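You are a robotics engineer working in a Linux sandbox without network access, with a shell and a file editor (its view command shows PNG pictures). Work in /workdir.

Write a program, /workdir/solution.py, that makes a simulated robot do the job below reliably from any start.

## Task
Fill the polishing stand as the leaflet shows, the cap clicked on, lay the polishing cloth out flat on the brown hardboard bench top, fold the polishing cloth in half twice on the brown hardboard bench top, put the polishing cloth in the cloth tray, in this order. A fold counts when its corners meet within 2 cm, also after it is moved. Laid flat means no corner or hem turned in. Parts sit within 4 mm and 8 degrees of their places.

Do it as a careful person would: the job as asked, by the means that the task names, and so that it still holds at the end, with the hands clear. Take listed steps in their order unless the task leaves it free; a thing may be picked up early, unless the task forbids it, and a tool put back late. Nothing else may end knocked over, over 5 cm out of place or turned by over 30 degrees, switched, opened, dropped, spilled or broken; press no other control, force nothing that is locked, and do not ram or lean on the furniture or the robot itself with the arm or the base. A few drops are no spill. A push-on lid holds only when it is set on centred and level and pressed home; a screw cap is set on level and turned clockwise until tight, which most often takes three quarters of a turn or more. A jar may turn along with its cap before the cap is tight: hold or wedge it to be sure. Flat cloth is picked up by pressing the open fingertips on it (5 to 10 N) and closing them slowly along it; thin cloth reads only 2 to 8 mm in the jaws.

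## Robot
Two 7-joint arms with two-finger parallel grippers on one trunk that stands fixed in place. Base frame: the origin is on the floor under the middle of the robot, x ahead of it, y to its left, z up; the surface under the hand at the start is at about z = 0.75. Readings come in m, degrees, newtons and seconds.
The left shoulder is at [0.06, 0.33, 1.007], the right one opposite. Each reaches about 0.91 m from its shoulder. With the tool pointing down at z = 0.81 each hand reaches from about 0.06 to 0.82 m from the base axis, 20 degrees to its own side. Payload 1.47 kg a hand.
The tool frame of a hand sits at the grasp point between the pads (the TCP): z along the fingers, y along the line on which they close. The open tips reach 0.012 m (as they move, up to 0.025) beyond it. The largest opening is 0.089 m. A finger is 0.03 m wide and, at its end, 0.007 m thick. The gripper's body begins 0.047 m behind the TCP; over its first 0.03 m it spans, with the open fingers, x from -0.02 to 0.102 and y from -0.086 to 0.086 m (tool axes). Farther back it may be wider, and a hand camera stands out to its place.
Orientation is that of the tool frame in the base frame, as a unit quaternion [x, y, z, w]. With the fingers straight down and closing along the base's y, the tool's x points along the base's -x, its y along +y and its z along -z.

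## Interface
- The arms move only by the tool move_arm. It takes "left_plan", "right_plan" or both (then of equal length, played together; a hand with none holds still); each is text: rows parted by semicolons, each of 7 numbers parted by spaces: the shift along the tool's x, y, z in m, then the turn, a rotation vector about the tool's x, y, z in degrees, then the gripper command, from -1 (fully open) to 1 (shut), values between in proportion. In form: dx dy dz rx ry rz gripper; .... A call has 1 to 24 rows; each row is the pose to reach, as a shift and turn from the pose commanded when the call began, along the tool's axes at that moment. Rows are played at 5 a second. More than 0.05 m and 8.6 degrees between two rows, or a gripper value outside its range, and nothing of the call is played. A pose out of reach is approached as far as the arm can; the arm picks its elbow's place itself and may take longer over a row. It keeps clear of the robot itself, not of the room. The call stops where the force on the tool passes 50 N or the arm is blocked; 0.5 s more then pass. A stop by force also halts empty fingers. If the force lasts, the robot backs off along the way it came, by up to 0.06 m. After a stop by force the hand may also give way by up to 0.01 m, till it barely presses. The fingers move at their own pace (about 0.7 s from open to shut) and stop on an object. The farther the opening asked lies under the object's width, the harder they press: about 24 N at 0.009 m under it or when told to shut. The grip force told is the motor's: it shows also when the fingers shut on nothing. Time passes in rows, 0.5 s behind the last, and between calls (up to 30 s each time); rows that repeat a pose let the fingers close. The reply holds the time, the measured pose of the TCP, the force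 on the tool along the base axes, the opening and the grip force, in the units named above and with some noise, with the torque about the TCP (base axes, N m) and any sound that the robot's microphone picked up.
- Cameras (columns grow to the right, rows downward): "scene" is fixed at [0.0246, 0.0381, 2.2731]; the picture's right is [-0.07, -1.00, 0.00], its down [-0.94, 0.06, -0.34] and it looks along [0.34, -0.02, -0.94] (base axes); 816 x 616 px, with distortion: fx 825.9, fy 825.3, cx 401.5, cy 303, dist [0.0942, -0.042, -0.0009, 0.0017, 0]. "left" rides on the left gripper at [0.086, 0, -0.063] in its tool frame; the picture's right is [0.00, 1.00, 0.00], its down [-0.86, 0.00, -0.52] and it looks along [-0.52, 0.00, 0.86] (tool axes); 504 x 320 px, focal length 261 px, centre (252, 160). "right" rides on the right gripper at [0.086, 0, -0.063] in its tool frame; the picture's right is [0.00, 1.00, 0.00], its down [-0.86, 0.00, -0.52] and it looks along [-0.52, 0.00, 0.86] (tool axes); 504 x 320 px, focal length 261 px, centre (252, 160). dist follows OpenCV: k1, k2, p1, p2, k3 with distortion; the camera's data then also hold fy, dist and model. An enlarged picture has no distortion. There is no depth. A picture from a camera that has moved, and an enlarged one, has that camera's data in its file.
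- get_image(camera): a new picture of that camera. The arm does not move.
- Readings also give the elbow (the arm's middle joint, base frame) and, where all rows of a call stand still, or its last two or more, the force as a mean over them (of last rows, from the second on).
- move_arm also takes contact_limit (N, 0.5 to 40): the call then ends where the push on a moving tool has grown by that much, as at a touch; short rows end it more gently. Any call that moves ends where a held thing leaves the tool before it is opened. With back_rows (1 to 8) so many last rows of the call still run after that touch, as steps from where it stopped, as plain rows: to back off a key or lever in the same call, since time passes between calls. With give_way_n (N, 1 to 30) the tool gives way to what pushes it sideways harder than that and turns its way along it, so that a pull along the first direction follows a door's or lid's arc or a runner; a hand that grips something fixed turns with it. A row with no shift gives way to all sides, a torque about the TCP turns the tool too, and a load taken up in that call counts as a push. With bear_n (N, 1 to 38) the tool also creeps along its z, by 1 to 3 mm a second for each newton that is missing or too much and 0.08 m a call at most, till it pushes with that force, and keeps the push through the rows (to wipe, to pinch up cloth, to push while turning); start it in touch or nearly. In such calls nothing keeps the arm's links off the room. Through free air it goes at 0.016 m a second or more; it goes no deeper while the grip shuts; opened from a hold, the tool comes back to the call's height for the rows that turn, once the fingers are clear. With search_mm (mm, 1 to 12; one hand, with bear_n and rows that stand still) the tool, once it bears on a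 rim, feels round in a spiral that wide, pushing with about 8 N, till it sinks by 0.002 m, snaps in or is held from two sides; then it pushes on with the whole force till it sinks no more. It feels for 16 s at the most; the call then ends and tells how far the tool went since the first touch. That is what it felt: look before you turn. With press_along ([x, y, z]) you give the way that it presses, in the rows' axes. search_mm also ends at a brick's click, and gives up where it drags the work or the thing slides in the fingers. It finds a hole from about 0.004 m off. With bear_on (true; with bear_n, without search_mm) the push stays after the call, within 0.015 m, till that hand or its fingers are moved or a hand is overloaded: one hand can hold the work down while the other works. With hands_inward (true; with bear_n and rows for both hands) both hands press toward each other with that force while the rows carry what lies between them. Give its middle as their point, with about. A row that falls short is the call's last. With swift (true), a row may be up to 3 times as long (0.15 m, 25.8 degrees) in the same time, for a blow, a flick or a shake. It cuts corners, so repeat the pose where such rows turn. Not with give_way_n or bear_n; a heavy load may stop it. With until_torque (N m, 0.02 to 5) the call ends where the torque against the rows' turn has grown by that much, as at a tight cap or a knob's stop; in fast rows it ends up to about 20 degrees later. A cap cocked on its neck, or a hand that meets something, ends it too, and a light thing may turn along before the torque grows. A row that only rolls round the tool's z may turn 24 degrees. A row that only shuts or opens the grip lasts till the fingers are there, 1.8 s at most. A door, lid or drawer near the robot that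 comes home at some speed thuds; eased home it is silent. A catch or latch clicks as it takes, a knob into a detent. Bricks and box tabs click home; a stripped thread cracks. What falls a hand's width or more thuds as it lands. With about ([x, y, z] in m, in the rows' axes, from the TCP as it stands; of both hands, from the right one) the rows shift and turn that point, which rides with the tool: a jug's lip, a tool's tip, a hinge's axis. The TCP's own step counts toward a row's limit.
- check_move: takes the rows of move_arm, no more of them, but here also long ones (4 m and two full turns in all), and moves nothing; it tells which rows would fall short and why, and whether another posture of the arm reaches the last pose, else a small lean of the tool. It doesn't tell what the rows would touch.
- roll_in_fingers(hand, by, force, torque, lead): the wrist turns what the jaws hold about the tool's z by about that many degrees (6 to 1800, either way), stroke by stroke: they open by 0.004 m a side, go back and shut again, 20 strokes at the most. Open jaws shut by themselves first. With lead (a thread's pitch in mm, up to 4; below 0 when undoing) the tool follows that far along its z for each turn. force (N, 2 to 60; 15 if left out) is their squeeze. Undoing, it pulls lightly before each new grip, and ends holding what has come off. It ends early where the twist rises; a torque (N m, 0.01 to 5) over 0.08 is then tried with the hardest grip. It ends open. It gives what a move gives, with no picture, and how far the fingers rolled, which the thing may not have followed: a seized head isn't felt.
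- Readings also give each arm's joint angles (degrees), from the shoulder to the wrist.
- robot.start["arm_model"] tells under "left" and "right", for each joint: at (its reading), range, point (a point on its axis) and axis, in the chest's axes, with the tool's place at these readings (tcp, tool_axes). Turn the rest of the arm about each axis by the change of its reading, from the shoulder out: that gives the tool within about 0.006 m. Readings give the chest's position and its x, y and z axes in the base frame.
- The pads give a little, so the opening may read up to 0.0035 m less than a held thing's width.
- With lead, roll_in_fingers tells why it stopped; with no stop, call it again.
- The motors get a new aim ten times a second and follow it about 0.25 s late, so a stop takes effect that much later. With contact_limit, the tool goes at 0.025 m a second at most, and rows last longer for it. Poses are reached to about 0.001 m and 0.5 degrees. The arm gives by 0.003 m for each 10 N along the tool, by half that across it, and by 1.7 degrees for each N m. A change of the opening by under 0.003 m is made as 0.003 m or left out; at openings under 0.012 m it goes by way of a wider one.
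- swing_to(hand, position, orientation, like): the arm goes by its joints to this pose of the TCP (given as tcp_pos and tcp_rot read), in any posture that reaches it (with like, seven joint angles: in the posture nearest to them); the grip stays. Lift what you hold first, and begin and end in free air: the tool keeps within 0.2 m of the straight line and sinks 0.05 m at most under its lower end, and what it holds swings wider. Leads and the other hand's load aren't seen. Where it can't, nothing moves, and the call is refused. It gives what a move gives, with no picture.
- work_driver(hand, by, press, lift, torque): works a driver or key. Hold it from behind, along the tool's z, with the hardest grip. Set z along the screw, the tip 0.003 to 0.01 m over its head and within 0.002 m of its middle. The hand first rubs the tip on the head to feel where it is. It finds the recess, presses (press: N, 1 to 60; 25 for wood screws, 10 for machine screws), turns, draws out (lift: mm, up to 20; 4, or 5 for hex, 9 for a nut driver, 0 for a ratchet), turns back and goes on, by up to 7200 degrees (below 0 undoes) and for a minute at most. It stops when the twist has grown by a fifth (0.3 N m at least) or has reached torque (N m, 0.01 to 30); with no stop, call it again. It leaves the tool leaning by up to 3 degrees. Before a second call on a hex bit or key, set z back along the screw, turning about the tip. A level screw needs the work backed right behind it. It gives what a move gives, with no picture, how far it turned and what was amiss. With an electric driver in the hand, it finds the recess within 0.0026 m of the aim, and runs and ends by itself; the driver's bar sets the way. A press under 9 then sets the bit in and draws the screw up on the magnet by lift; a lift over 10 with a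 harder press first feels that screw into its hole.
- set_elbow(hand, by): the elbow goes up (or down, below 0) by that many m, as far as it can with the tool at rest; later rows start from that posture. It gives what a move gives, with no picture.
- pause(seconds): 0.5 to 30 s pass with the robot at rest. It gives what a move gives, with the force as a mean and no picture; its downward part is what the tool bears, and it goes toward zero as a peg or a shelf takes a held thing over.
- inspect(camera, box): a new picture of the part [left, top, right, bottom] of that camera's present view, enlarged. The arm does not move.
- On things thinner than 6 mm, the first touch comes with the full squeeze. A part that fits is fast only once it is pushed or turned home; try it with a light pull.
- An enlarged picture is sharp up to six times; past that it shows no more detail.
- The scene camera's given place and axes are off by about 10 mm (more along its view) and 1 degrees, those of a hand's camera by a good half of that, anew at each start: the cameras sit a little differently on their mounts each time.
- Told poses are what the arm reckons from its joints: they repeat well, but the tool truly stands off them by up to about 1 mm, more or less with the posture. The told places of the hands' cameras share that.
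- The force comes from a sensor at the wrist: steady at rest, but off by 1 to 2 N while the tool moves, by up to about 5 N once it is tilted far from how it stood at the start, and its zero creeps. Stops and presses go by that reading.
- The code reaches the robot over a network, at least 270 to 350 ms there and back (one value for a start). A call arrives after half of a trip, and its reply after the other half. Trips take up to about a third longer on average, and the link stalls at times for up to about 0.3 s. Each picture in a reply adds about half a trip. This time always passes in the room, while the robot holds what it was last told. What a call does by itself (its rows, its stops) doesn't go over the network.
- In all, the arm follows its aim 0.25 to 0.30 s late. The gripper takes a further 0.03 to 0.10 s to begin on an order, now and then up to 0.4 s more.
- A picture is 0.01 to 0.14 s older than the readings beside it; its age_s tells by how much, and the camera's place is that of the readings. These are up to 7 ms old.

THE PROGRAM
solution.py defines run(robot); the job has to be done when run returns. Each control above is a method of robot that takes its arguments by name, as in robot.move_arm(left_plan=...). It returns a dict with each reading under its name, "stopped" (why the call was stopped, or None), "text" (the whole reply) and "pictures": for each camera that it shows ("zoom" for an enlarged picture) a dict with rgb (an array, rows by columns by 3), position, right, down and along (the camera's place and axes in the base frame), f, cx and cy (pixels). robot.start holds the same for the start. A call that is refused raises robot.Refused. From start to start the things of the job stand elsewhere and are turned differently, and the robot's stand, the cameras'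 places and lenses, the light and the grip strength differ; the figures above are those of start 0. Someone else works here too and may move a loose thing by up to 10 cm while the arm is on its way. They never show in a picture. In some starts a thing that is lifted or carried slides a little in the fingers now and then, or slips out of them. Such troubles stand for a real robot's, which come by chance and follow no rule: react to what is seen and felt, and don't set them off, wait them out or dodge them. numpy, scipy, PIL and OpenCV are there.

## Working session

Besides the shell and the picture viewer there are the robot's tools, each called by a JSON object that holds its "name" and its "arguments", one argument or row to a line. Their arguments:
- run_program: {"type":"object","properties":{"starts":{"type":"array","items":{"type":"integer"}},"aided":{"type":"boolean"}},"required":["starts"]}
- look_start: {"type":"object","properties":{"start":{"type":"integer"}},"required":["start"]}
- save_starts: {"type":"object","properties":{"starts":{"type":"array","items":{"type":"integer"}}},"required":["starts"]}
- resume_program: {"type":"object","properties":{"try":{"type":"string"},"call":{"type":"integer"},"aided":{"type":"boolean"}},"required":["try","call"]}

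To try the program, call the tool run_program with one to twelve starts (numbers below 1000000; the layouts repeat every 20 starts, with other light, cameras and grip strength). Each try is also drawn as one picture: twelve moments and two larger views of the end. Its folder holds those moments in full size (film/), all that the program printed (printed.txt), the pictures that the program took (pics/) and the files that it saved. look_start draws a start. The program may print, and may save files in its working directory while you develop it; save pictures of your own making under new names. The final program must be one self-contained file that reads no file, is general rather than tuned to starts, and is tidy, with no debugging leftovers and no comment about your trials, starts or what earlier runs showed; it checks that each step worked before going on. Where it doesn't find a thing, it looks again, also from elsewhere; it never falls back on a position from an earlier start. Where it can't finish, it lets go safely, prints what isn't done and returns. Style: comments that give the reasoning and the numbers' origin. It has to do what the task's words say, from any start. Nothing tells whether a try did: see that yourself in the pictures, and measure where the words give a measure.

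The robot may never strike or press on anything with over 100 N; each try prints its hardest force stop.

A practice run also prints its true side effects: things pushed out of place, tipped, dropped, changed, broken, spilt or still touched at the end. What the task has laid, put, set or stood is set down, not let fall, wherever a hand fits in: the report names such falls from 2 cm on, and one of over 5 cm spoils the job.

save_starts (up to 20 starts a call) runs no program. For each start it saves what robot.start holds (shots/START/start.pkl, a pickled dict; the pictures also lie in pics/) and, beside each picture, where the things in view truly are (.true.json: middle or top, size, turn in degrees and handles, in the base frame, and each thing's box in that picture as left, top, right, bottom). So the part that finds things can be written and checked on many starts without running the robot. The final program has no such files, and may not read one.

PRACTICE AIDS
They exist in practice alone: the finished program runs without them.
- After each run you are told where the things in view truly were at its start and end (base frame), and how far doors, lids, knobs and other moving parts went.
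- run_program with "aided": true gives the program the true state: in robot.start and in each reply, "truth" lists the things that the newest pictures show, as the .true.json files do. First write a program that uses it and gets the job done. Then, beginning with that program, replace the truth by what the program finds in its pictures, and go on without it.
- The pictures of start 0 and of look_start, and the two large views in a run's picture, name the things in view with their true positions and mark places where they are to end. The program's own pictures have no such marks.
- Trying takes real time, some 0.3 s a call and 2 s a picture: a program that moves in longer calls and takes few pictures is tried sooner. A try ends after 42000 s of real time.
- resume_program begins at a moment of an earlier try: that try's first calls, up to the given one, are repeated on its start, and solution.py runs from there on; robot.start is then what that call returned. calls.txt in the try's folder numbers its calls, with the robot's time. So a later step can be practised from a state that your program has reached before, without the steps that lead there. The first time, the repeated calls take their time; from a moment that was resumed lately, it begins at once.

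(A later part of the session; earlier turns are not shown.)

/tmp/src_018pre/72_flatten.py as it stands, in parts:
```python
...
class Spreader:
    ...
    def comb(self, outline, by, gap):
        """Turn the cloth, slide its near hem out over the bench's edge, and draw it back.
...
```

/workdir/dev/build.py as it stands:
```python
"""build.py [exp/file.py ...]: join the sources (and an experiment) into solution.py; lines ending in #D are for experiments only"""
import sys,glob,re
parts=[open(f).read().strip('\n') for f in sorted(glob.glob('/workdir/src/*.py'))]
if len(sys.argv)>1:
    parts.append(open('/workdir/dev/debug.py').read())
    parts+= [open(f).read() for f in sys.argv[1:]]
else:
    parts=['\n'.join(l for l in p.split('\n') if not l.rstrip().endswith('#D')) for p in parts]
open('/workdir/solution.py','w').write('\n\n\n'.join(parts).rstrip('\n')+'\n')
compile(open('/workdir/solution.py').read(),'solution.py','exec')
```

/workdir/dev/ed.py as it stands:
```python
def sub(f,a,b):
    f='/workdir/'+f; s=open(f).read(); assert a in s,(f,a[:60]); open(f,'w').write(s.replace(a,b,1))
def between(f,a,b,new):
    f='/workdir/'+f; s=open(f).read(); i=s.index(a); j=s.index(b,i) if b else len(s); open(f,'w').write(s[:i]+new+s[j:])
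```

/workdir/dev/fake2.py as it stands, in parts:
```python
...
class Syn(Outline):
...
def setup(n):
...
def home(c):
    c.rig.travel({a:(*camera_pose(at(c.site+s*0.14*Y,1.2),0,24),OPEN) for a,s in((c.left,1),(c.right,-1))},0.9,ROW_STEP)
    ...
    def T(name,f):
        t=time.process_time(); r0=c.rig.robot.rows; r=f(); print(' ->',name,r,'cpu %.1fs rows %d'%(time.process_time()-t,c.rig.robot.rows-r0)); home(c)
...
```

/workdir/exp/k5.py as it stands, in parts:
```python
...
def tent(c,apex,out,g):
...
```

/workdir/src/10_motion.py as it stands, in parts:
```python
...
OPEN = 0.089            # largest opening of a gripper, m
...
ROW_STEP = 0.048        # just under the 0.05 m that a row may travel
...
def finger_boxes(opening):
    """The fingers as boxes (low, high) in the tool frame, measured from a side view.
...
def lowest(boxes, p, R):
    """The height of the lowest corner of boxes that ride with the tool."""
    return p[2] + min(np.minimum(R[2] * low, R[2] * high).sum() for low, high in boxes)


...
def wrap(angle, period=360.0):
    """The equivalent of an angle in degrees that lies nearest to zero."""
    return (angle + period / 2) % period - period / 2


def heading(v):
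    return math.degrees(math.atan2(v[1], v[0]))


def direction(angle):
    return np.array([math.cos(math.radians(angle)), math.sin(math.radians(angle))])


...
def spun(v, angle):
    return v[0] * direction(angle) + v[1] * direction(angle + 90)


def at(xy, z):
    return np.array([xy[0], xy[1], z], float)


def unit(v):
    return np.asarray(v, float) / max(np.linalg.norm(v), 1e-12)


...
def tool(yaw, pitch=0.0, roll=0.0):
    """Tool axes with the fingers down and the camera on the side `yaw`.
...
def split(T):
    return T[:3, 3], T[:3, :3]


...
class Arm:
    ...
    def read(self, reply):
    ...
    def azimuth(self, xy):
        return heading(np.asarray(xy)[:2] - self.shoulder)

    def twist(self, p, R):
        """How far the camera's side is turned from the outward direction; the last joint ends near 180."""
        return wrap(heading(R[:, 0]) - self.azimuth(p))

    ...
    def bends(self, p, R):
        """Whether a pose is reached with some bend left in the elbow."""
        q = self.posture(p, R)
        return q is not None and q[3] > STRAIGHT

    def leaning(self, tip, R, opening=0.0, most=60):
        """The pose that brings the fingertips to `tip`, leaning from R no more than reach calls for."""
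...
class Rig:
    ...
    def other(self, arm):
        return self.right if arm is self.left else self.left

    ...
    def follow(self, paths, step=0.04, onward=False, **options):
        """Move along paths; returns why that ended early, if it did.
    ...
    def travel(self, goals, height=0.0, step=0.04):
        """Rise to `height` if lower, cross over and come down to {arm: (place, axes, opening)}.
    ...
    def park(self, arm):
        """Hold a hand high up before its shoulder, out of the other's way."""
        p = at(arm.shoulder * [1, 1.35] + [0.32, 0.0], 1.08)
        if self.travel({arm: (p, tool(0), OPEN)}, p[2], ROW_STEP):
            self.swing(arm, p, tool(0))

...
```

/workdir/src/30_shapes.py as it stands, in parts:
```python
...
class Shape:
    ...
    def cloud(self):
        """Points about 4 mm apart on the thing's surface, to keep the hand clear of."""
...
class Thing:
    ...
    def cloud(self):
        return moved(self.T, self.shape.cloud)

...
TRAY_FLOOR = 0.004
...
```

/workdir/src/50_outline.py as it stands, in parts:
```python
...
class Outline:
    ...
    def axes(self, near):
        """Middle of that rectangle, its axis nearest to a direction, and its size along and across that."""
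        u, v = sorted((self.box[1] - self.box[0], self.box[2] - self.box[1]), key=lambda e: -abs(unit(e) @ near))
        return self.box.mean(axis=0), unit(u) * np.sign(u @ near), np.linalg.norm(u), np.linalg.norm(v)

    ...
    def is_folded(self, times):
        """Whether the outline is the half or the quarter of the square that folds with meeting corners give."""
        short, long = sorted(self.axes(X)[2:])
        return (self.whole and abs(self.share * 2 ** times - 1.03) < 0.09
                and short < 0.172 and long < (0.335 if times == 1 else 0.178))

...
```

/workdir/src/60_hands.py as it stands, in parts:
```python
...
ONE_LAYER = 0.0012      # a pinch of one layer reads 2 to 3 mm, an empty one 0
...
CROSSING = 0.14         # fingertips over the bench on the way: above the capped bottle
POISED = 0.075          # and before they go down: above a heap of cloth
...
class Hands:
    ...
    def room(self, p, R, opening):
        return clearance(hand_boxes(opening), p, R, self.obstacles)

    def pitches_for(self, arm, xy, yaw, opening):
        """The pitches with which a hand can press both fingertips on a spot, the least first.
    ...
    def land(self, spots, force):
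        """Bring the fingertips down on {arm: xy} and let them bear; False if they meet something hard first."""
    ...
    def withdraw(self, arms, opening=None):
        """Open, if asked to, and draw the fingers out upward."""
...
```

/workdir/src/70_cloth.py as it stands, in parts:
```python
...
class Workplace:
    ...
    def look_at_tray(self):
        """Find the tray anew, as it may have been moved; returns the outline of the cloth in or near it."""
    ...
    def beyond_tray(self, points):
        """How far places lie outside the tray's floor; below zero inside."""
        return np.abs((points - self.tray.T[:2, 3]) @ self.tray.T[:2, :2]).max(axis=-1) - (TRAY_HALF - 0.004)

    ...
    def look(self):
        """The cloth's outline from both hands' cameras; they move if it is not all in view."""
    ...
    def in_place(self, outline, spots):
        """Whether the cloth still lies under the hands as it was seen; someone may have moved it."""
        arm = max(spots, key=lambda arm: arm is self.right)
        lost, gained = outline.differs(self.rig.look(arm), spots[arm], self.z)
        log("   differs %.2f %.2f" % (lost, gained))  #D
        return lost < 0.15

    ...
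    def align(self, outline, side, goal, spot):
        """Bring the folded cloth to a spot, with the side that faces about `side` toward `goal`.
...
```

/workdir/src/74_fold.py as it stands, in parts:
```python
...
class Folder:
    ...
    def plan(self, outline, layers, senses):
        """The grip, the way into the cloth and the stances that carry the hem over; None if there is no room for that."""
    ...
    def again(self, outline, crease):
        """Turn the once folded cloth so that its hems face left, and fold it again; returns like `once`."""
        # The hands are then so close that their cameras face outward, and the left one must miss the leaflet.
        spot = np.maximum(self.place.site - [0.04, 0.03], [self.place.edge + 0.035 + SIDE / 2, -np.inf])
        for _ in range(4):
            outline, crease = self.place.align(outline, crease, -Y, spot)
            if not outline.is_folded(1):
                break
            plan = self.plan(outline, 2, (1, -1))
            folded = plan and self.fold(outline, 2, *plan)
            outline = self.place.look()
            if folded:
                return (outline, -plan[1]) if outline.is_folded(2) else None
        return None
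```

View /workdir/v/m.png

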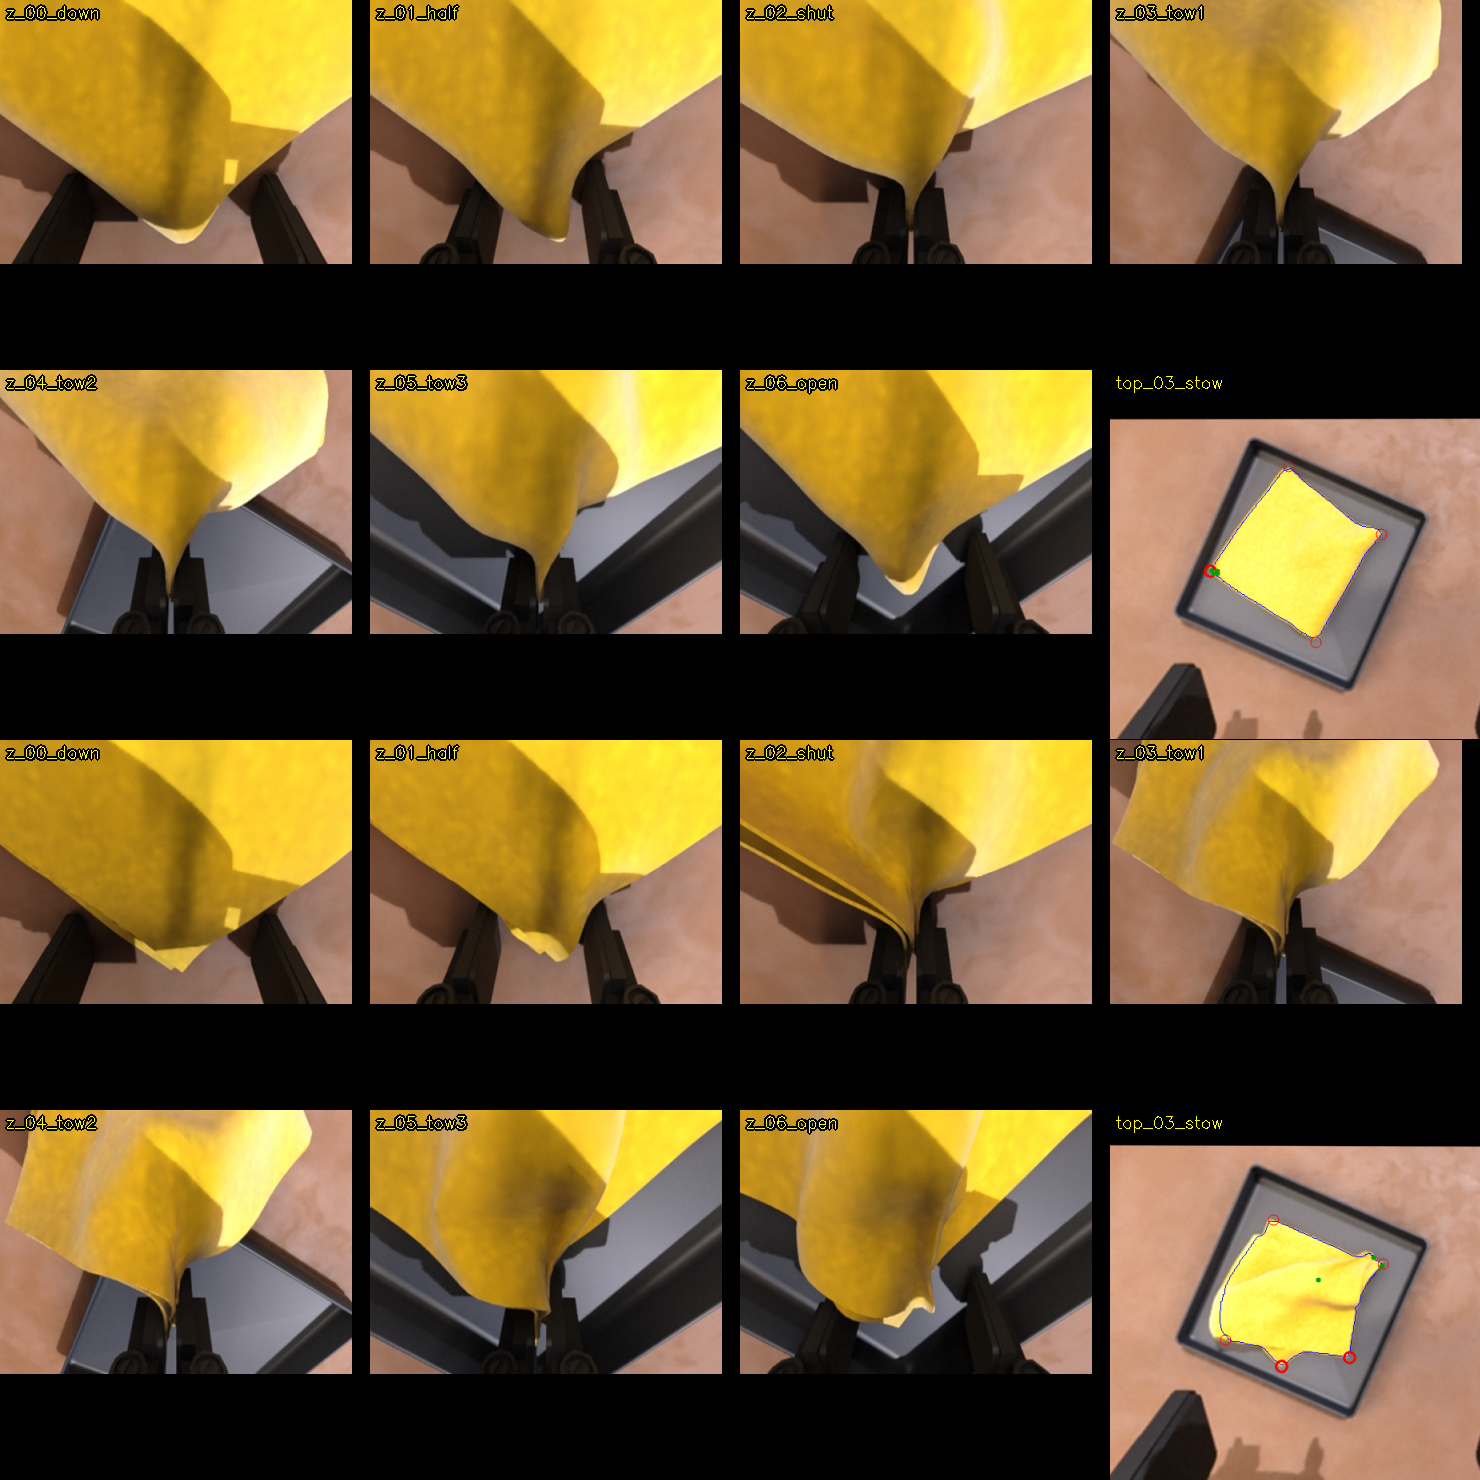

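```bash
cd /workdir && cat exp/w2.py dev/debug.py dev/fake2.py; grep -n "TRAY" src/30_shapes.py
```

```text
class Late(Exception): pass
class Limit: minutes=55
_play=Rig.play
def timed_play(s,*a,**k):
    if time.time()-T0>60*Limit.minutes and not Limit.busy: raise Late()
    return _play(s,*a,**k)
Limit.busy=False
Rig.play=timed_play
def true_parts(tag):
    seen={}
    for q in REC[-10:]:
        for t in q['truth']:
            if any(w in t['name'] for w in('bar','wheel','alloy','cap')): seen[t['name'],tuple(t['centre'])]=t
    log('  TRUTH',tag,[(t['name'][-5:],t['centre'],t.get('tilt')) for t in seen.values() if t.get('tilt',0)>3 or t['foot_top_z'][0]<0.756])
def sabotage(kind,share):
    low=Filler.low_way; left=[1]
    def low_way(s,thing,hold,p,R):
        keep=Filler.skirting
        if left and kind in thing.shape.name: Filler.skirting=lambda s,w,p:w
        rows=low(s,thing,hold,p,R); Filler.skirting=keep
        if left and kind in thing.shape.name:
            left.pop(); k=max(2,int(share*len(rows))); log('  SABOTAGE',thing.shape.name,k,len(rows),rows[k-1][0])
            rows=rows[:k]+[(a,b,thing.shape.width+0.012) for a,b,_ in rows[k:k+3]]
        return rows
    Filler.low_way=low_way
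def busy(cls,name):
    f=getattr(cls,name)
    def g(s,*a,**k):
        Limit.busy=True
        try: return f(s,*a,**k)
        finally: Limit.busy=False
    setattr(cls,name,g)
for _c,_n in((Spreader,'spread'),(Spreader,'gather'),(Workplace,'swivel'),(Folder,'fold'),(Stower,'stow')): busy(_c,_n)
def hems(c,o,tag):
    """enlarged views of the folded cloth from both cameras, with the truth"""
    rig=c.rig; out=[]
    for a in rig.arms:
        v=o.views[rig.arms.index(a)]; uv=v.project([at(p,c.z) for p in o.box]); lo,hi=uv.min(0)-8,uv.max(0)+8
        pic=rig.robot.inspect(camera=a.name,box=[int(max(0,lo[0])),int(max(0,lo[1])),int(min(503,hi[0])),int(min(319,hi[1]))])['pictures']['zoom']
        out.append(dict(pic=pic,mount=a.mount,bench=a.bench))
    dump('hem_%02d_%s'%(Watch.n,tag),dict(views=out,z=c.z,C=Watch.C,box=o.box,points=o.points))
_watch=watch
def watch(s,o):
    tag=Watch.tag; _watch(s,o)
    if Watch.C is not None and tag in('fold','swivel','stow'):
        D=np.sort(spatial.distance.pdist(Watch.C))*1000
        log('  GAPS',tag,'half',o.is_folded(1),'quarter',o.is_folded(2),D.round())
        if tag!='stow' and o.share<0.62: hems(s,o,tag)
    return o
def run(robot):
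    import traceback
    n=start_no(robot); job=Job(record(robot)); rig=job.rig; kits=[]
    _b=Kit.begin
    def begin(s): kits.append(s); _b(s)
    Kit.begin=begin
    _s=Kit.survey
    def survey(s,turned):
        log('SURVEY t=%.0f'%rig.reply['clock']); _s(s,turned); true_parts('survey'); dump('rec',REC)
    Kit.survey=survey
    if n in SAB: sabotage(*SAB[n])
    try:
        try:
            job.fill_stand(); log('FILLED t=%.0f r=%.0f'%(rig.reply['clock'],(time.time()-T0)/60))
        except Exception:
            log(traceback.format_exc()); Limit.minutes=70
            rig.set_grip(rig.left,min(OPEN,rig.left.width+0.02)); rig.go(rig.left,at(rig.left.p,0.95),step=0.02); clear_parts(rig,kits[0])
        dump('rec',REC); Limit.minutes=LIMIT
        job.do_cloth(kits[0]); log('DONE')
    except Exception:
        log(traceback.format_exc())
    Limit.minutes=999; job.clear_hands()
    log('end',job.done,rig.reply['clock'],'cpu %.0f real %.0f'%(time.process_time(),(time.time()-T0)/60)); dump('rec',REC)
LIMIT=110
SAB={7:('bottle',0.8)}
import pickle, os, time
np.set_printoptions(precision=4, suppress=True, linewidth=200)
def dump(name, obj):
    pickle.dump(obj, open(name + '.pkl', 'wb'))
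def truth(reply, name):
    return [t for t in reply.get('truth', []) if t['name'] == name]
def show(arm, tag=''):
    print(tag, arm.name, 'p', arm.p, 'yaw %.1f' % heading(arm.R[:, 0]), 'z', arm.R[:, 2], 'w %.4f' % arm.width, 'F', arm.force, 'q', arm.joints)
class Timed:
    def __init__(s, robot): s.r=robot; s.start=robot.start; s.Refused=robot.Refused; s.log=[]; s.clock=0
    def __getattr__(s, n):
        f=getattr(s.r,n)
        def g(**k):
            t=time.time(); r=f(**k); c=r.get('clock',s.clock)
            s.log.append((n,round(time.time()-t,1),round(c-s.clock,1))); s.clock=c
            return r
        return g
_log = open('log.txt', 'w')
def log(*a):
    print(*a, file=_log); _log.flush()
def show(arm, tag=''):
    log(tag, arm.name, 'p', arm.p, 'yaw %.1f' % heading(arm.R[:, 0]), 'w %.4f' % arm.width, 'F', arm.force, 'q', arm.joints.round().astype(int))
def resume_start(robot):
    """a resumed program's start lacks the arm model"""
    if 'arm_model' not in robot.start:
        robot.start['arm_model'] = pickle.load(open('/workdir/shots/0/start.pkl', 'rb'))['arm_model']
        if 'left_tcp_pos' not in robot.start:
            robot.start.update(robot.pause(seconds=0.5))
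def cloth_truth(robot, tag, camera='scene'):
    r = robot.get_image(camera=camera); c = truth(r, 'polishing cloth')
    if c: log(tag, 'own', c[0]['own_corners'], 'open', c[0]['lies_open'], 'top', c[0]['top_z'], {k:v for k,v in c[0].items() if k not in ('own_corners','lies_open','top_z','name','corners')})
    return (c[0] if c else None), r

REC=[]
def record(robot):
    """keep every picture with the truth beside it; log stops"""
    look, play = Rig.look, Rig.play
    class Tap:
        def __init__(s): s.start=robot.start; s.Refused=robot.Refused; s.n=0; s.last=None
        def __getattr__(s, name):
            f=getattr(robot,name)
            def g(**k):
                try: r=f(**k)
                except robot.Refused as e:
                    log('   REFUSED',name,e); raise
                s.n+=1; s.last=r
                if r.get('stopped') and 'contact_limit' not in k and 'search_mm' not in k: log('   STOP call',s.n,r['stopped'][:110])
                if 'heard' in r.get('text',''): log('   HEARD call',s.n,r.get('heard'),[l for l in r['text'].split('\n') if 'heard' in l])
                return r
            return g
    tap=Tap()
    def look2(rig, arm):
        v=look(rig,arm); r=tap.last
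        REC.append(dict(n=tap.n,arm=arm.name,pic=r['pictures'][arm.name],w=arm.width,truth=r.get('truth',[]),mount=arm.mount.copy(),bench=arm.bench))
        return v
    Rig.look=look2
    return tap

START_NO={(0.444, 0.3534): 0, (0.4466, 0.2643): 1, (0.3981, 0.3147): 2, (0.4156, 0.4625): 3, (0.2696, 0.6718): 4, (0.382, 0.2616): 5, (0.3504, 0.4794): 6, (0.4366, 0.459): 7, (0.3668, 0.4252): 8, (0.4635, 0.4424): 9, (0.4086, 0.2178): 10, (0.3868, 0.2539): 11, (0.4096, 0.4556): 12, (0.3576, 0.2939): 13, (0.3585, 0.293): 14, (0.4745, 0.3374): 15, (0.4254, 0.4139): 16, (0.4508, 0.2736): 17, (0.4539, 0.4523): 18, (0.3817, 0.262): 19}
KNOWN={9: ([0.0035, -0.0018, 0.0229, -0.0064, 0.0025, -0.0015], [0.0024, 0.0001, 0.0194, -0.0029, 0.0046, 0.0081], [0.5843, 0.4941, 0.7499]), 8: ([0.0027, -0.0024, 0.0037, 0.0023, -0.0011, -0.0001], [0.0043, 0.0018, 0.005, -0.0115, 0.0068, 0.0024], [0.635, 0.5453, 0.7493]), 7: ([-0.0069, 0.0035, -0.004, -0.0045, -0.0096, 0.0035], [-0.0011, -0.0082, -0.0055, 0.008, -0.0088, 0.0033], [0.5349, 0.5437, 0.7496]), 1: ([0.0038, -0.0044, 0.0007, -0.0043, 0.0072, 0.0057], [0.0012, -0.0053, 0.0081, 0.0004, 0.0001, -0.0174], [0.5834, 0.3451, 0.7503]), 0: ([0.0001, 0.004, -0.0035, -0.0121, 0.0007, -0.0014], [-0.0038, 0.0015, 0.0036, 0.0011, -0.0076, 0.0024], [0.5847, 0.3448, 0.7503]), 5: ([-0.0018, -0.0022, 0.0058, 0.0114, 0.0087, 0.0011], [-0.0042, 0.0005, 0.0047, 0.002, 0.0036, 0.0105], [0.5856, 0.3452, 0.7506]), 2: ([0.0001, -0.0001, 0.0092, 0.0046, -0.0127, -0.0071], [0.0027, 0.0049, 0.0024, -0.0055, -0.0057, 0.003], [0.5341, 0.3951, 0.7504]), 11: ([0.0013, -0.001, 0.0083, 0.0016, -0.0007, -0.0066], [0.0041, -0.0022, -0.0041, -0.0076, -0.0023, 0.0016], [0.634, 0.3455, 0.7501]), 4: ([-0.0006, 0.0042, 0.0036, 0.0008, 0.0077, 0.0074], [-0.0035, -0.0016, -0.002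, -0.001, -0.0031, 0.0107], [0.6362, 0.394, 0.7498]), 10: ([-0.0005, 0.0011, 0.0034, 0.0008, -0.006, -0.0057], [-0.0009, 0.0022, 0.0077, 0.0023, 0.0063, 0.0046], [0.6351, 0.3458, 0.7503]), 6: ([0.0034, -0.003, -0.0003, 0.0078, 0.011, -0.0148], [-0.0006, -0.0074, 0.0115, -0.0095, -0.0021, -0.0025], [0.6358, 0.5457, 0.7504]), 12: ([0.0015, 0.0035, 0.0174, -0.0057, 0.0011, 0.0021], [-0.0002, -0.001, -0.0016, -0.0039, 0.0112, -0.0158], [0.5848, 0.4443, 0.7506])}
def start_no(robot):
    p=np.array(robot.start['left_tcp_pos'][:2]); return min(START_NO.items(),key=lambda e:np.linalg.norm(p-e[0]))[1]
"""kinematic dry run with a synthetic cloth outline: checks planning for every layout"""
import sys,os,pickle,time
exec(open('/workdir/dev/load.py').read())
log=print
from scipy.spatial.transform import Rotation as Ro
class Fake:
    class Refused(Exception): pass
    def __init__(s,n):
        s.start=pickle.load(open('/workdir/shots/%d/start.pkl'%n,'rb')); s.s=dict(s.start); s.s.update(stopped=None,text=''); s.rows=0
    def move_arm(s,**k):
        for a in('left','right'):
            if a+'_plan' in k:
                rows=np.array([[float(x) for x in r.split()] for r in k[a+'_plan'].split(';')]); prev=np.zeros(7)
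                for r in rows:
                    assert np.linalg.norm(r[:3]-prev[:3])<=0.05 and np.degrees((Ro.from_rotvec(np.radians(r[3:6]))*Ro.from_rotvec(np.radians(prev[3:6])).inv()).magnitude())<=8.6 and abs(r[6])<=1,(r,prev); prev=r
                R=Ro.from_quat(s.s[a+'_tcp_rot']); s.s[a+'_tcp_pos']=s.s[a+'_tcp_pos']+R.apply(r[:3]); s.s[a+'_tcp_rot']=(R*Ro.from_rotvec(np.radians(r[3:6]))).as_quat()
                s.s[a+'_width']=max(0.0065,(1-r[6])/2*0.089)
        s.rows+=len(rows)+4
        return dict(s.s)
class Syn(Outline):
    def __init__(o,c,hx,hy,yaw):
        ch=Chart(c-0.4,c+0.4,0.001); P=c+rectangle([0,0],hx,hy,0)[:,:2]@turn(UP,yaw)[:2,:2].T
        class V:
            clear=1.0
            def mask(v,k): return 0.0
            def sample(v,im,pts):
                m=cv2.fillConvexPoly(np.zeros(ch.shape,np.float32),(ch.pixel(P)*16).round().astype(np.int32),1,shift=4)
                v.k=getattr(v,'k',0)+1
                return np.ones(ch.shape,np.float32) if v.k==1 else 1-m
        Outline.__init__(o,[V()],ch,0.75)
def setup(n):
    b,t,_=pickle.load(open('/workdir/dev/layouts.pkl','rb'))[n]; b=np.array(b[:2])
    rig=Rig(Fake(n)); bench=Bench(); P=bench.chart.points(0)
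    bench.top=((np.abs(P[...,0]-b[0])<0.37)&(np.abs(P[...,1]-b[1])<0.64)).astype(np.uint8); bench.inland=cv2.distanceTransform(np.pad(bench.top,1),cv2.DIST_L2,5)[1:-1,1:-1]*0.002
    stand=Thing(STAND,frame(at(b+[-0.065,0.335],0.75)))
    leaf=np.array([at(b+[0.06+h/2,y],0.75+h) for y in np.linspace(0.07,0.52,45) for h in np.arange(0,0.27,0.01)])
    bench.leaflet=leaf; c=Workplace(rig,bench,stand,np.concatenate([stand.cloud,moved(stand.T@frame(at(RING,0.02)),BOTTLE.cloud),leaf]))
    global find_fixture
    find_fixture=lambda *a:(frame(at(t['centre'],0.75),turn(UP,t['yaw'])),1.0)
    c.find_tray([]); c.choose_site(); c.in_place=lambda *a:True
    return c
def home(c):
    c.rig.travel({a:(*camera_pose(at(c.site+s*0.14*Y,1.2),0,24),OPEN) for a,s in((c.left,1),(c.right,-1))},0.9,ROW_STEP)
if __name__=='__main__':
  for n in map(int,sys.argv[1:]):
    print('=====',n); c=setup(n); home(c); o=Syn(c.site,0.156,0.156,3); sp=Spreader(c); fo=Folder(c); st=Stower(c)
    def T(name,f):
        t=time.process_time(); r0=c.rig.robot.rows; r=f(); print(' ->',name,r,'cpu %.1fs rows %d'%(time.process_time()-t,c.rig.robot.rows-r0)); home(c)
    for spoil in (-1,1):
        sp.spoiled=[c.site+[spoil*0.156,y] for y in(-0.156,0.156)]; T('spread',lambda:sp.spread(o,False))
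    T('brush',lambda:[sp.brush(o,a,0.02) for a in o.box])
    T('pull',lambda:sp.pull(o))
    for s in (1,-1):
      T('fold1 %d'%s,lambda:(lambda p:p and fo.fold(o,1,*p))(fo.plan(o,1,(s,))))
      o2=Syn(c.site,0.156,0.08,2)
      T('fold2 %d'%s,lambda:(lambda p:p and fo.fold(o2,2,*p))(fo.plan(o2,2,(s,))))
116:TRAY_FLOOR = 0.004
117:TRAY_HALF, TRAY_TOP = 0.115, 0.030
118:TRAY = Shape("tray", "grey", [np.concatenate([lathe((0.008, 0.002), (0.008, TRAY_TOP), xy=xy) for xy in
119:                                              rectangle([0, 0], TRAY_HALF - 0.008, TRAY_HALF - 0.008, 0)])], [], 90)
```

```bash
cd /workdir && cat > src/76_stow.py <<'EOF'
# ----------------------------------------------------------------------------
# Putting the cloth in the tray
# ----------------------------------------------------------------------------

TENT_INSET = 0.025      # so far from its tip a corner just fits between the open fingers
TENT_PRESS = 4.0        # N, to keep the fingertips on the bench so that the bottom layer cannot slip under them
HALF_DIAGONAL = 0.113   # of the folded cloth
TOW_HEIGHT = 0.075      # the cloth then slopes down from the fingers over the tray's wall


class Stower:
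    """Tows the folded cloth into the tray by its heart, the corner where the two creases meet.

    The fingers stand on either side of that corner and squeeze it up into a small tent. That
    takes all layers and draws each alike; a grip on one side would shift them on each other.
    """

    def __init__(self, place):
        self.place, self.hands, self.rig, self.z = place, place.hands, place.rig, place.z
        self.arm = place.right

    def put_away(self, outline, heart):
        """Put the cloth, whose heart points about to `heart`, in the tray; False if it does not lie folded in there."""
        place = self.place
        place.look_at_tray()
        for _ in range(4):
            if place.beyond_tray(outline.middle) > 0.04:
                toward = unit(place.tray.T[:2, 3] - place.site)
                outline, side = place.align(outline, spun(heart, 45), spun(toward, 45), place.site)
                heart = spun(side, -45)
                if not outline.is_folded(2):
                    return False
            heart = self.stow(outline, heart)
            outline = place.look_at_tray()
            if outline.whole and place.beyond_tray(outline.points).max() < 0.006:
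                return outline.is_folded(2)
            if not outline.whole or place.beyond_tray(outline.middle) > 0.04:
                outline = place.look()
        return False

    def trail(self, start, out):
        """Places, headings and heights for fingertips that tow the cloth in along a diagonal of the tray."""
        tray = self.place.tray.T
        centre, middle = tray[:2, 3], start - (HALF_DIAGONAL - TENT_INSET) * out
        axis = max((direction(heading(tray[:, 0]) + 45 + 90 * k) for k in range(4)),
                   key=lambda axis: axis @ (centre - middle + 0.05 * out))
        goal = centre + (HALF_DIAGONAL - TENT_INSET) * axis
        far = np.linalg.norm(goal - start)
        gate = goal - np.clip(0.75 * (goal - start) @ axis, 0, 0.25) * axis
        share = np.linspace(0, 1, 200)[:, None]
        handles = [start, start + 0.15 * far * out, gate, gate, goal]
        path = sum(math.comb(4, k) * share ** k * (1 - share) ** (4 - k) * handle for k, handle in enumerate(handles))
        # The cloth follows like a trailer, and the hand turns with it.
        axle, way = start - 0.11 * out, []
        for xy in path:
            axle = xy + 0.11 * unit(axle - xy)
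            way.append((xy, heading(xy - axle), min(TOW_HEIGHT, TRAY_FLOOR + 0.003 + min(
                1.2 * np.linalg.norm(xy - start), 0.6 * np.linalg.norm(goal - xy)))))
        return way[7::8]

    def pose(self, xy, R, height, opening):
        """The pose that has the lowest edge of the fingertips at a height over a place."""
        p, R = self.arm.leaning(at(xy, self.z + height), R, opening)
        return at(p, self.z + height - lowest(finger_boxes(opening), at(p, 0), R)), R

    def stow(self, outline, heart):
        """One attempt; returns the way that the heart points after it."""
        rig, arm, hands = self.rig, self.arm, self.hands
        out = spun(outline.axes(spun(heart, 45))[1], -45)
        start = max(outline.box, key=lambda xy: xy @ out) - TENT_INSET * out
        way = self.trail(start, out)
        spin = min((0, 180), key=lambda spin: max(abs(wrap(yaw + spin - arm.azimuth(xy))) for xy, yaw, _ in way))
        yaw = arm.azimuth(start) + wrap(heading(out) + spin - arm.azimuth(start))
        pitch = next(hands.pitches_for(arm, start, yaw, OPEN), None)
        log("  stow spin", spin, "pitch", pitch, "turn %.0f" % wrap(way[-1][1] - heading(out)))  #D
        if pitch is None:
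            return out
        rig.park(self.place.left)
        rig.travel({arm: (*self.pose(start, tool(yaw, pitch), POISED, OPEN), OPEN)}, self.z + CROSSING, ROW_STEP)
        if self.place.in_place(outline, {arm: start}) and hands.land({arm: start}, TENT_PRESS):
            rig.follow({arm: [(None, None, opening) for opening in [*np.linspace(OPEN, 0, 12)[1:], 0, 0]]},
                       onward=True, bear_n=TENT_PRESS)
            log("   tent w %.1f" % (1000 * arm.width))  #D
            for first in range(0, len(way), 5):
                if arm.width > ONE_LAYER:
                    part = way[first:first + 5]
                    stop = rig.follow({arm: [(*self.pose(xy, tool(yaw + spin), height, 0.0), 0.0) for xy, yaw, height in part]},
                                      0.012, onward=True)
                    log("   towed", stop, "w %.1f" % (1000 * arm.width))  #D
                    out = direction(part[-1][1] if arm.width > ONE_LAYER else part[0][1])
        # The tent must have room to sink, or it would cling to the fingers.
        opening = next((wide for wide in (0.06, 0.05, 0.04, 0.03) if hands.room(arm.p, arm.R, wide) > 0.004), 0.02)
        hands.withdraw([arm], opening)
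        return out
EOF
python3 - <<'EOF'
exec(open('/workdir/dev/ed.py').read())
f='src/74_fold.py'
sub(f,'''                return (outline, -plan[1]) if outline.is_folded(2) else None''','''                return (outline, unit(crease - plan[1])) if outline.is_folded(2) else None''')
sub(f,'''"""Turn the once folded cloth so that its hems face left, and fold it again; returns like `once`."""''','''"""Turn the once folded cloth so that its hems face left, and fold it again.

        Returns its outline and the way to the corner where the creases meet, or None like `once`.
        """''')
EOF
cat dev/load.py; cat > dev/fake3.py <<'EOF'
exec(open('/workdir/dev/fake2.py').read().split("if __name__")[0])
for n in map(int,sys.argv[1:]):
    c=setup(n); home(c); st=Stower(c); to=unit(c.tray.T[:2,3]-c.site)
    o=Syn(c.site,0.08,0.08,heading(to)+45+5)
    start=c.site+0.088*to; way=st.trail(start,to); arm=c.right
    end=way[-1]; mid=end[0]-0.088*direction(end[1]); sq=[mid+0.113*direction(end[1]+90*k) for k in range(4)]
    res=[]
    log=lambda *a:res.append(a)
    r0=c.rig.robot.rows; st.stow(o,to)
    spin=res[0][1]
    P=[st.pose(xy,tool(y+spin),h,0) for xy,y,h in way]
    print(n,'site',c.site.round(2),'tray',c.tray.T[:2,3].round(2),res[0],'beyond %.0f'%(1000*c.beyond_tray(np.array(sq)).max()),'tw %.0f'%max(abs(arm.twist(*p)) for p in P),'reach',all(arm.bends(*p) for p in P),'lean %.0f'%max(np.degrees(np.arccos(-p[1][2,2])) for p in P),'room %.0f'%(1000*min(c.hands.room(*p,0) for p in P)),'open',arm.grip,'stand %.0f'%(1000*min(np.linalg.norm(c.stand.cloud[:,:2]-(xy-0.2*direction(y)),axis=1).min() for xy,y,h in way)),'rows',c.rig.robot.rows-r0)
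EOF
python3 dev/build.py exp/lib3.py exp/w2.py && python3 dev/fake3.py $(seq 0 19)
```

```text
import glob,pickle,time,sys,os
sys.path.insert(0,'/workdir/dev')
from mont import mont
for f in sorted(glob.glob('/workdir/src/*.py')): exec(compile(open(f).read(),f,'exec'))
np.set_printoptions(precision=4,suppress=True,linewidth=200)
def things(rec):
    T={}
    for q in rec:
        for t in q['truth']: T[(t['name'],tuple(t.get('centre',t.get('top'))))]=t
    return list(T.values())
tray [ 0.58  -0.373] -126.0 1.0
site [0.505 0.005] [ 0.01  -0.005] -0.07011827350388994
0 site [0.5 0. ] tray [ 0.58 -0.37] ('  stow spin', 0, 'pitch', 0, 'turn -7') beyond -30 tw 106 reach True lean 0 room 28 open 0.06 stand 130 rows 155
1 site [0.5  0.03] tray [ 0.43 -0.29] ('  stow spin', 180, 'pitch', 0, 'turn -33') beyond 1 tw 73 reach True lean 0 room 27 open 0.06 stand 98 rows 152
2 site [0.46 0.05] tray [ 0.49 -0.31] ('  stow spin', 180, 'pitch', 0, 'turn 6') beyond -21 tw 115 reach True lean 0 room 27 open 0.06 stand 126 rows 156
3 site [0.47 0.12] tray [ 0.54 -0.21] ('  stow spin', 180, 'pitch', 0, 'turn 13') beyond -13 tw 116 reach True lean 0 room 27 open 0.06 stand 113 rows 155
4 site [0.56 0.06] tray [ 0.62 -0.28] ('  stow spin', 0, 'pitch', 0, 'turn 5') beyond -22 tw 111 reach True lean 0 room 28 open 0.06 stand 119 rows 154
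5 site [0.5  0.04] tray [ 0.49 -0.28] ('  stow spin', 180, 'pitch', 0, 'turn -23') beyond -13 tw 78 reach True lean 0 room 27 open 0.06 stand 87 rows 157
6 site [0.52 0.23] tray [ 0.62 -0.08] ('  stow spin', 180, 'pitch', 0, 'turn 16') beyond -7 tw 112 reach True lean 0 room 27 open 0.06 stand 129 rows 151
7 site [0.47 0.2 ] tray [ 0.41 -0.18] ('  stow spin', 180, 'pitch', 0, 'turn -18') beyond -20 tw 57 reach True lean 0 room 27 open 0.06 stand 133 rows 155
8 site [0.52 0.23] tray [ 0.46 -0.07] ('  stow spin', 180, 'pitch', 0, 'turn -29') beyond -3 tw 52 reach True lean 0 room 27 open 0.06 stand 101 rows 147
9 site [0.5 0.2] tray [ 0.47 -0.08] ('  stow spin', 180, 'pitch', 0, 'turn -29') beyond 1 tw 59 reach True lean 0 room 27 open 0.06 stand 71 rows 148
10 site [ 0.56 -0.01] tray [ 0.64 -0.37] ('  stow spin', 0, 'pitch', 0, 'turn 10') beyond -18 tw 103 reach True lean 0 room 27 open 0.06 stand 141 rows 155
11 site [0.56 0.01] tray [ 0.56 -0.33] ('  stow spin', 180, 'pitch', 0, 'turn -32') beyond -2 tw 93 reach True lean 0 room 27 open 0.06 stand 113 rows 156
12 site [0.5  0.11] tray [ 0.52 -0.23] ('  stow spin', 180, 'pitch', 0, 'turn 21') beyond -2 tw 115 reach True lean 0 room 27 open 0.06 stand 118 rows 157
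13 site [0.46 0.07] tray [ 0.46 -0.28] ('  stow spin', 180, 'pitch', 0, 'turn -20') beyond -18 tw 82 reach True lean 0 room 27 open 0.06 stand 104 rows 156Traceback (most recent call last):
  File "/workdir/dev/fake3.py", line 3, in <module>
    c=setup(n); home(c); st=Stower(c); to=unit(c.tray.T[:2,3]-c.site)
  File "<string>", line 32, in setup
KeyError: 14
```

```bash
cd /workdir && python3 - <<'EOF'
exec(open('/workdir/dev/ed.py').read())
f='src/76_stow.py'
sub(f,'''        gate = goal - np.clip(0.75 * (goal - start) @ axis, 0, 0.25) * axis
''','''        # A trailer lags behind a turn, so the way overdoes it.
        gate = goal - min(0.55 * far, 0.2) * spun(axis, 0.5 * wrap(heading(axis) - heading(out)))
''')
EOF
python3 dev/fake3.py $(seq 0 13) 15 16 17 18 2>&1 | cut -c1-170
```

```text
tray [ 0.58  -0.373] -126.0 1.0
site [0.505 0.005] [ 0.01  -0.005] -0.07011827350388994
0 site [0.5 0. ] tray [ 0.58 -0.37] ('  stow spin', 0, 'pitch', 0, 'turn -9') beyond -31 tw 106 reach True lean 0 room 28 open 0.06 stand 131 rows 161
1 site [0.5  0.03] tray [ 0.43 -0.29] ('  stow spin', 180, 'pitch', 0, 'turn -43') beyond -20 tw 80 reach True lean 0 room 27 open 0.06 stand 99 rows 156
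2 site [0.46 0.05] tray [ 0.49 -0.31] ('  stow spin', 0, 'pitch', 0, 'turn 8') beyond -30 tw 120 reach True lean 0 room 28 open 0.06 stand 126 rows 159
3 site [0.47 0.12] tray [ 0.54 -0.21] ('  stow spin', 0, 'pitch', 0, 'turn 17') beyond -27 tw 120 reach True lean 0 room 28 open 0.06 stand 114 rows 156
4 site [0.56 0.06] tray [ 0.62 -0.28] ('  stow spin', 0, 'pitch', 0, 'turn 6') beyond -30 tw 110 reach True lean 0 room 28 open 0.06 stand 120 rows 158
5 site [0.5  0.04] tray [ 0.49 -0.28] ('  stow spin', 180, 'pitch', 0, 'turn -29') beyond -25 tw 84 reach True lean 0 room 28 open 0.06 stand 87 rows 159
6 site [0.52 0.23] tray [ 0.62 -0.08] ('  stow spin', 180, 'pitch', 0, 'turn 21') beyond -22 tw 118 reach True lean 0 room 28 open 0.06 stand 129 rows 154
7 site [0.47 0.2 ] tray [ 0.41 -0.18] ('  stow spin', 180, 'pitch', 0, 'turn -24') beyond -30 tw 60 reach True lean 0 room 28 open 0.06 stand 133 rows 161
8 site [0.52 0.23] tray [ 0.46 -0.07] ('  stow spin', 180, 'pitch', 0, 'turn -37') beyond -19 tw 57 reach True lean 0 room 27 open 0.06 stand 102 rows 150
9 site [0.5 0.2] tray [ 0.47 -0.08] ('  stow spin', 180, 'pitch', 0, 'turn -37') beyond -15 tw 63 reach True lean 0 room 27 open 0.06 stand 71 rows 152
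10 site [ 0.56 -0.01] tray [ 0.64 -0.37] ('  stow spin', 0, 'pitch', 0, 'turn 14') beyond -30 tw 102 reach True lean 0 room 28 open 0.06 stand 141 rows 161
11 site [0.56 0.01] tray [ 0.56 -0.33] ('  stow spin', 180, 'pitch', 0, 'turn -42') beyond -23 tw 98 reach True lean 0 room 28 open 0.06 stand 114 rows 163
12 site [0.5  0.11] tray [ 0.52 -0.23] ('  stow spin', 180, 'pitch', 0, 'turn 28') beyond -22 tw 124 reach True lean 0 room 28 open 0.06 stand 119 rows 160
13 site [0.46 0.07] tray [ 0.46 -0.28] ('  stow spin', 180, 'pitch', 0, 'turn -26') beyond -29 tw 84 reach True lean 0 room 28 open 0.06 stand 104 rows 162
15 site [0.46 0.04] tray [ 0.54 -0.28] ('  stow spin', 180, 'pitch', 0, 'turn -42') beyond -21 tw 105 reach True lean 0 room 27 open 0.06 stand 97 rows 159
16 site [0.47 0.18] tray [ 0.4  -0.14] ('  stow spin', 180, 'pitch', 0, 'turn -30') beyond -26 tw 56 reach True lean 0 room 28 open 0.06 stand 93 rows 153
Traceback (most recent call last):
  File "/workdir/dev/fake3.py", line 3, in <module>
    c=setup(n); home(c); st=Stower(c); to=unit(c.tray.T[:2,3]-c.site)
  File "<string>", line 32, in setup
KeyError: 17
```

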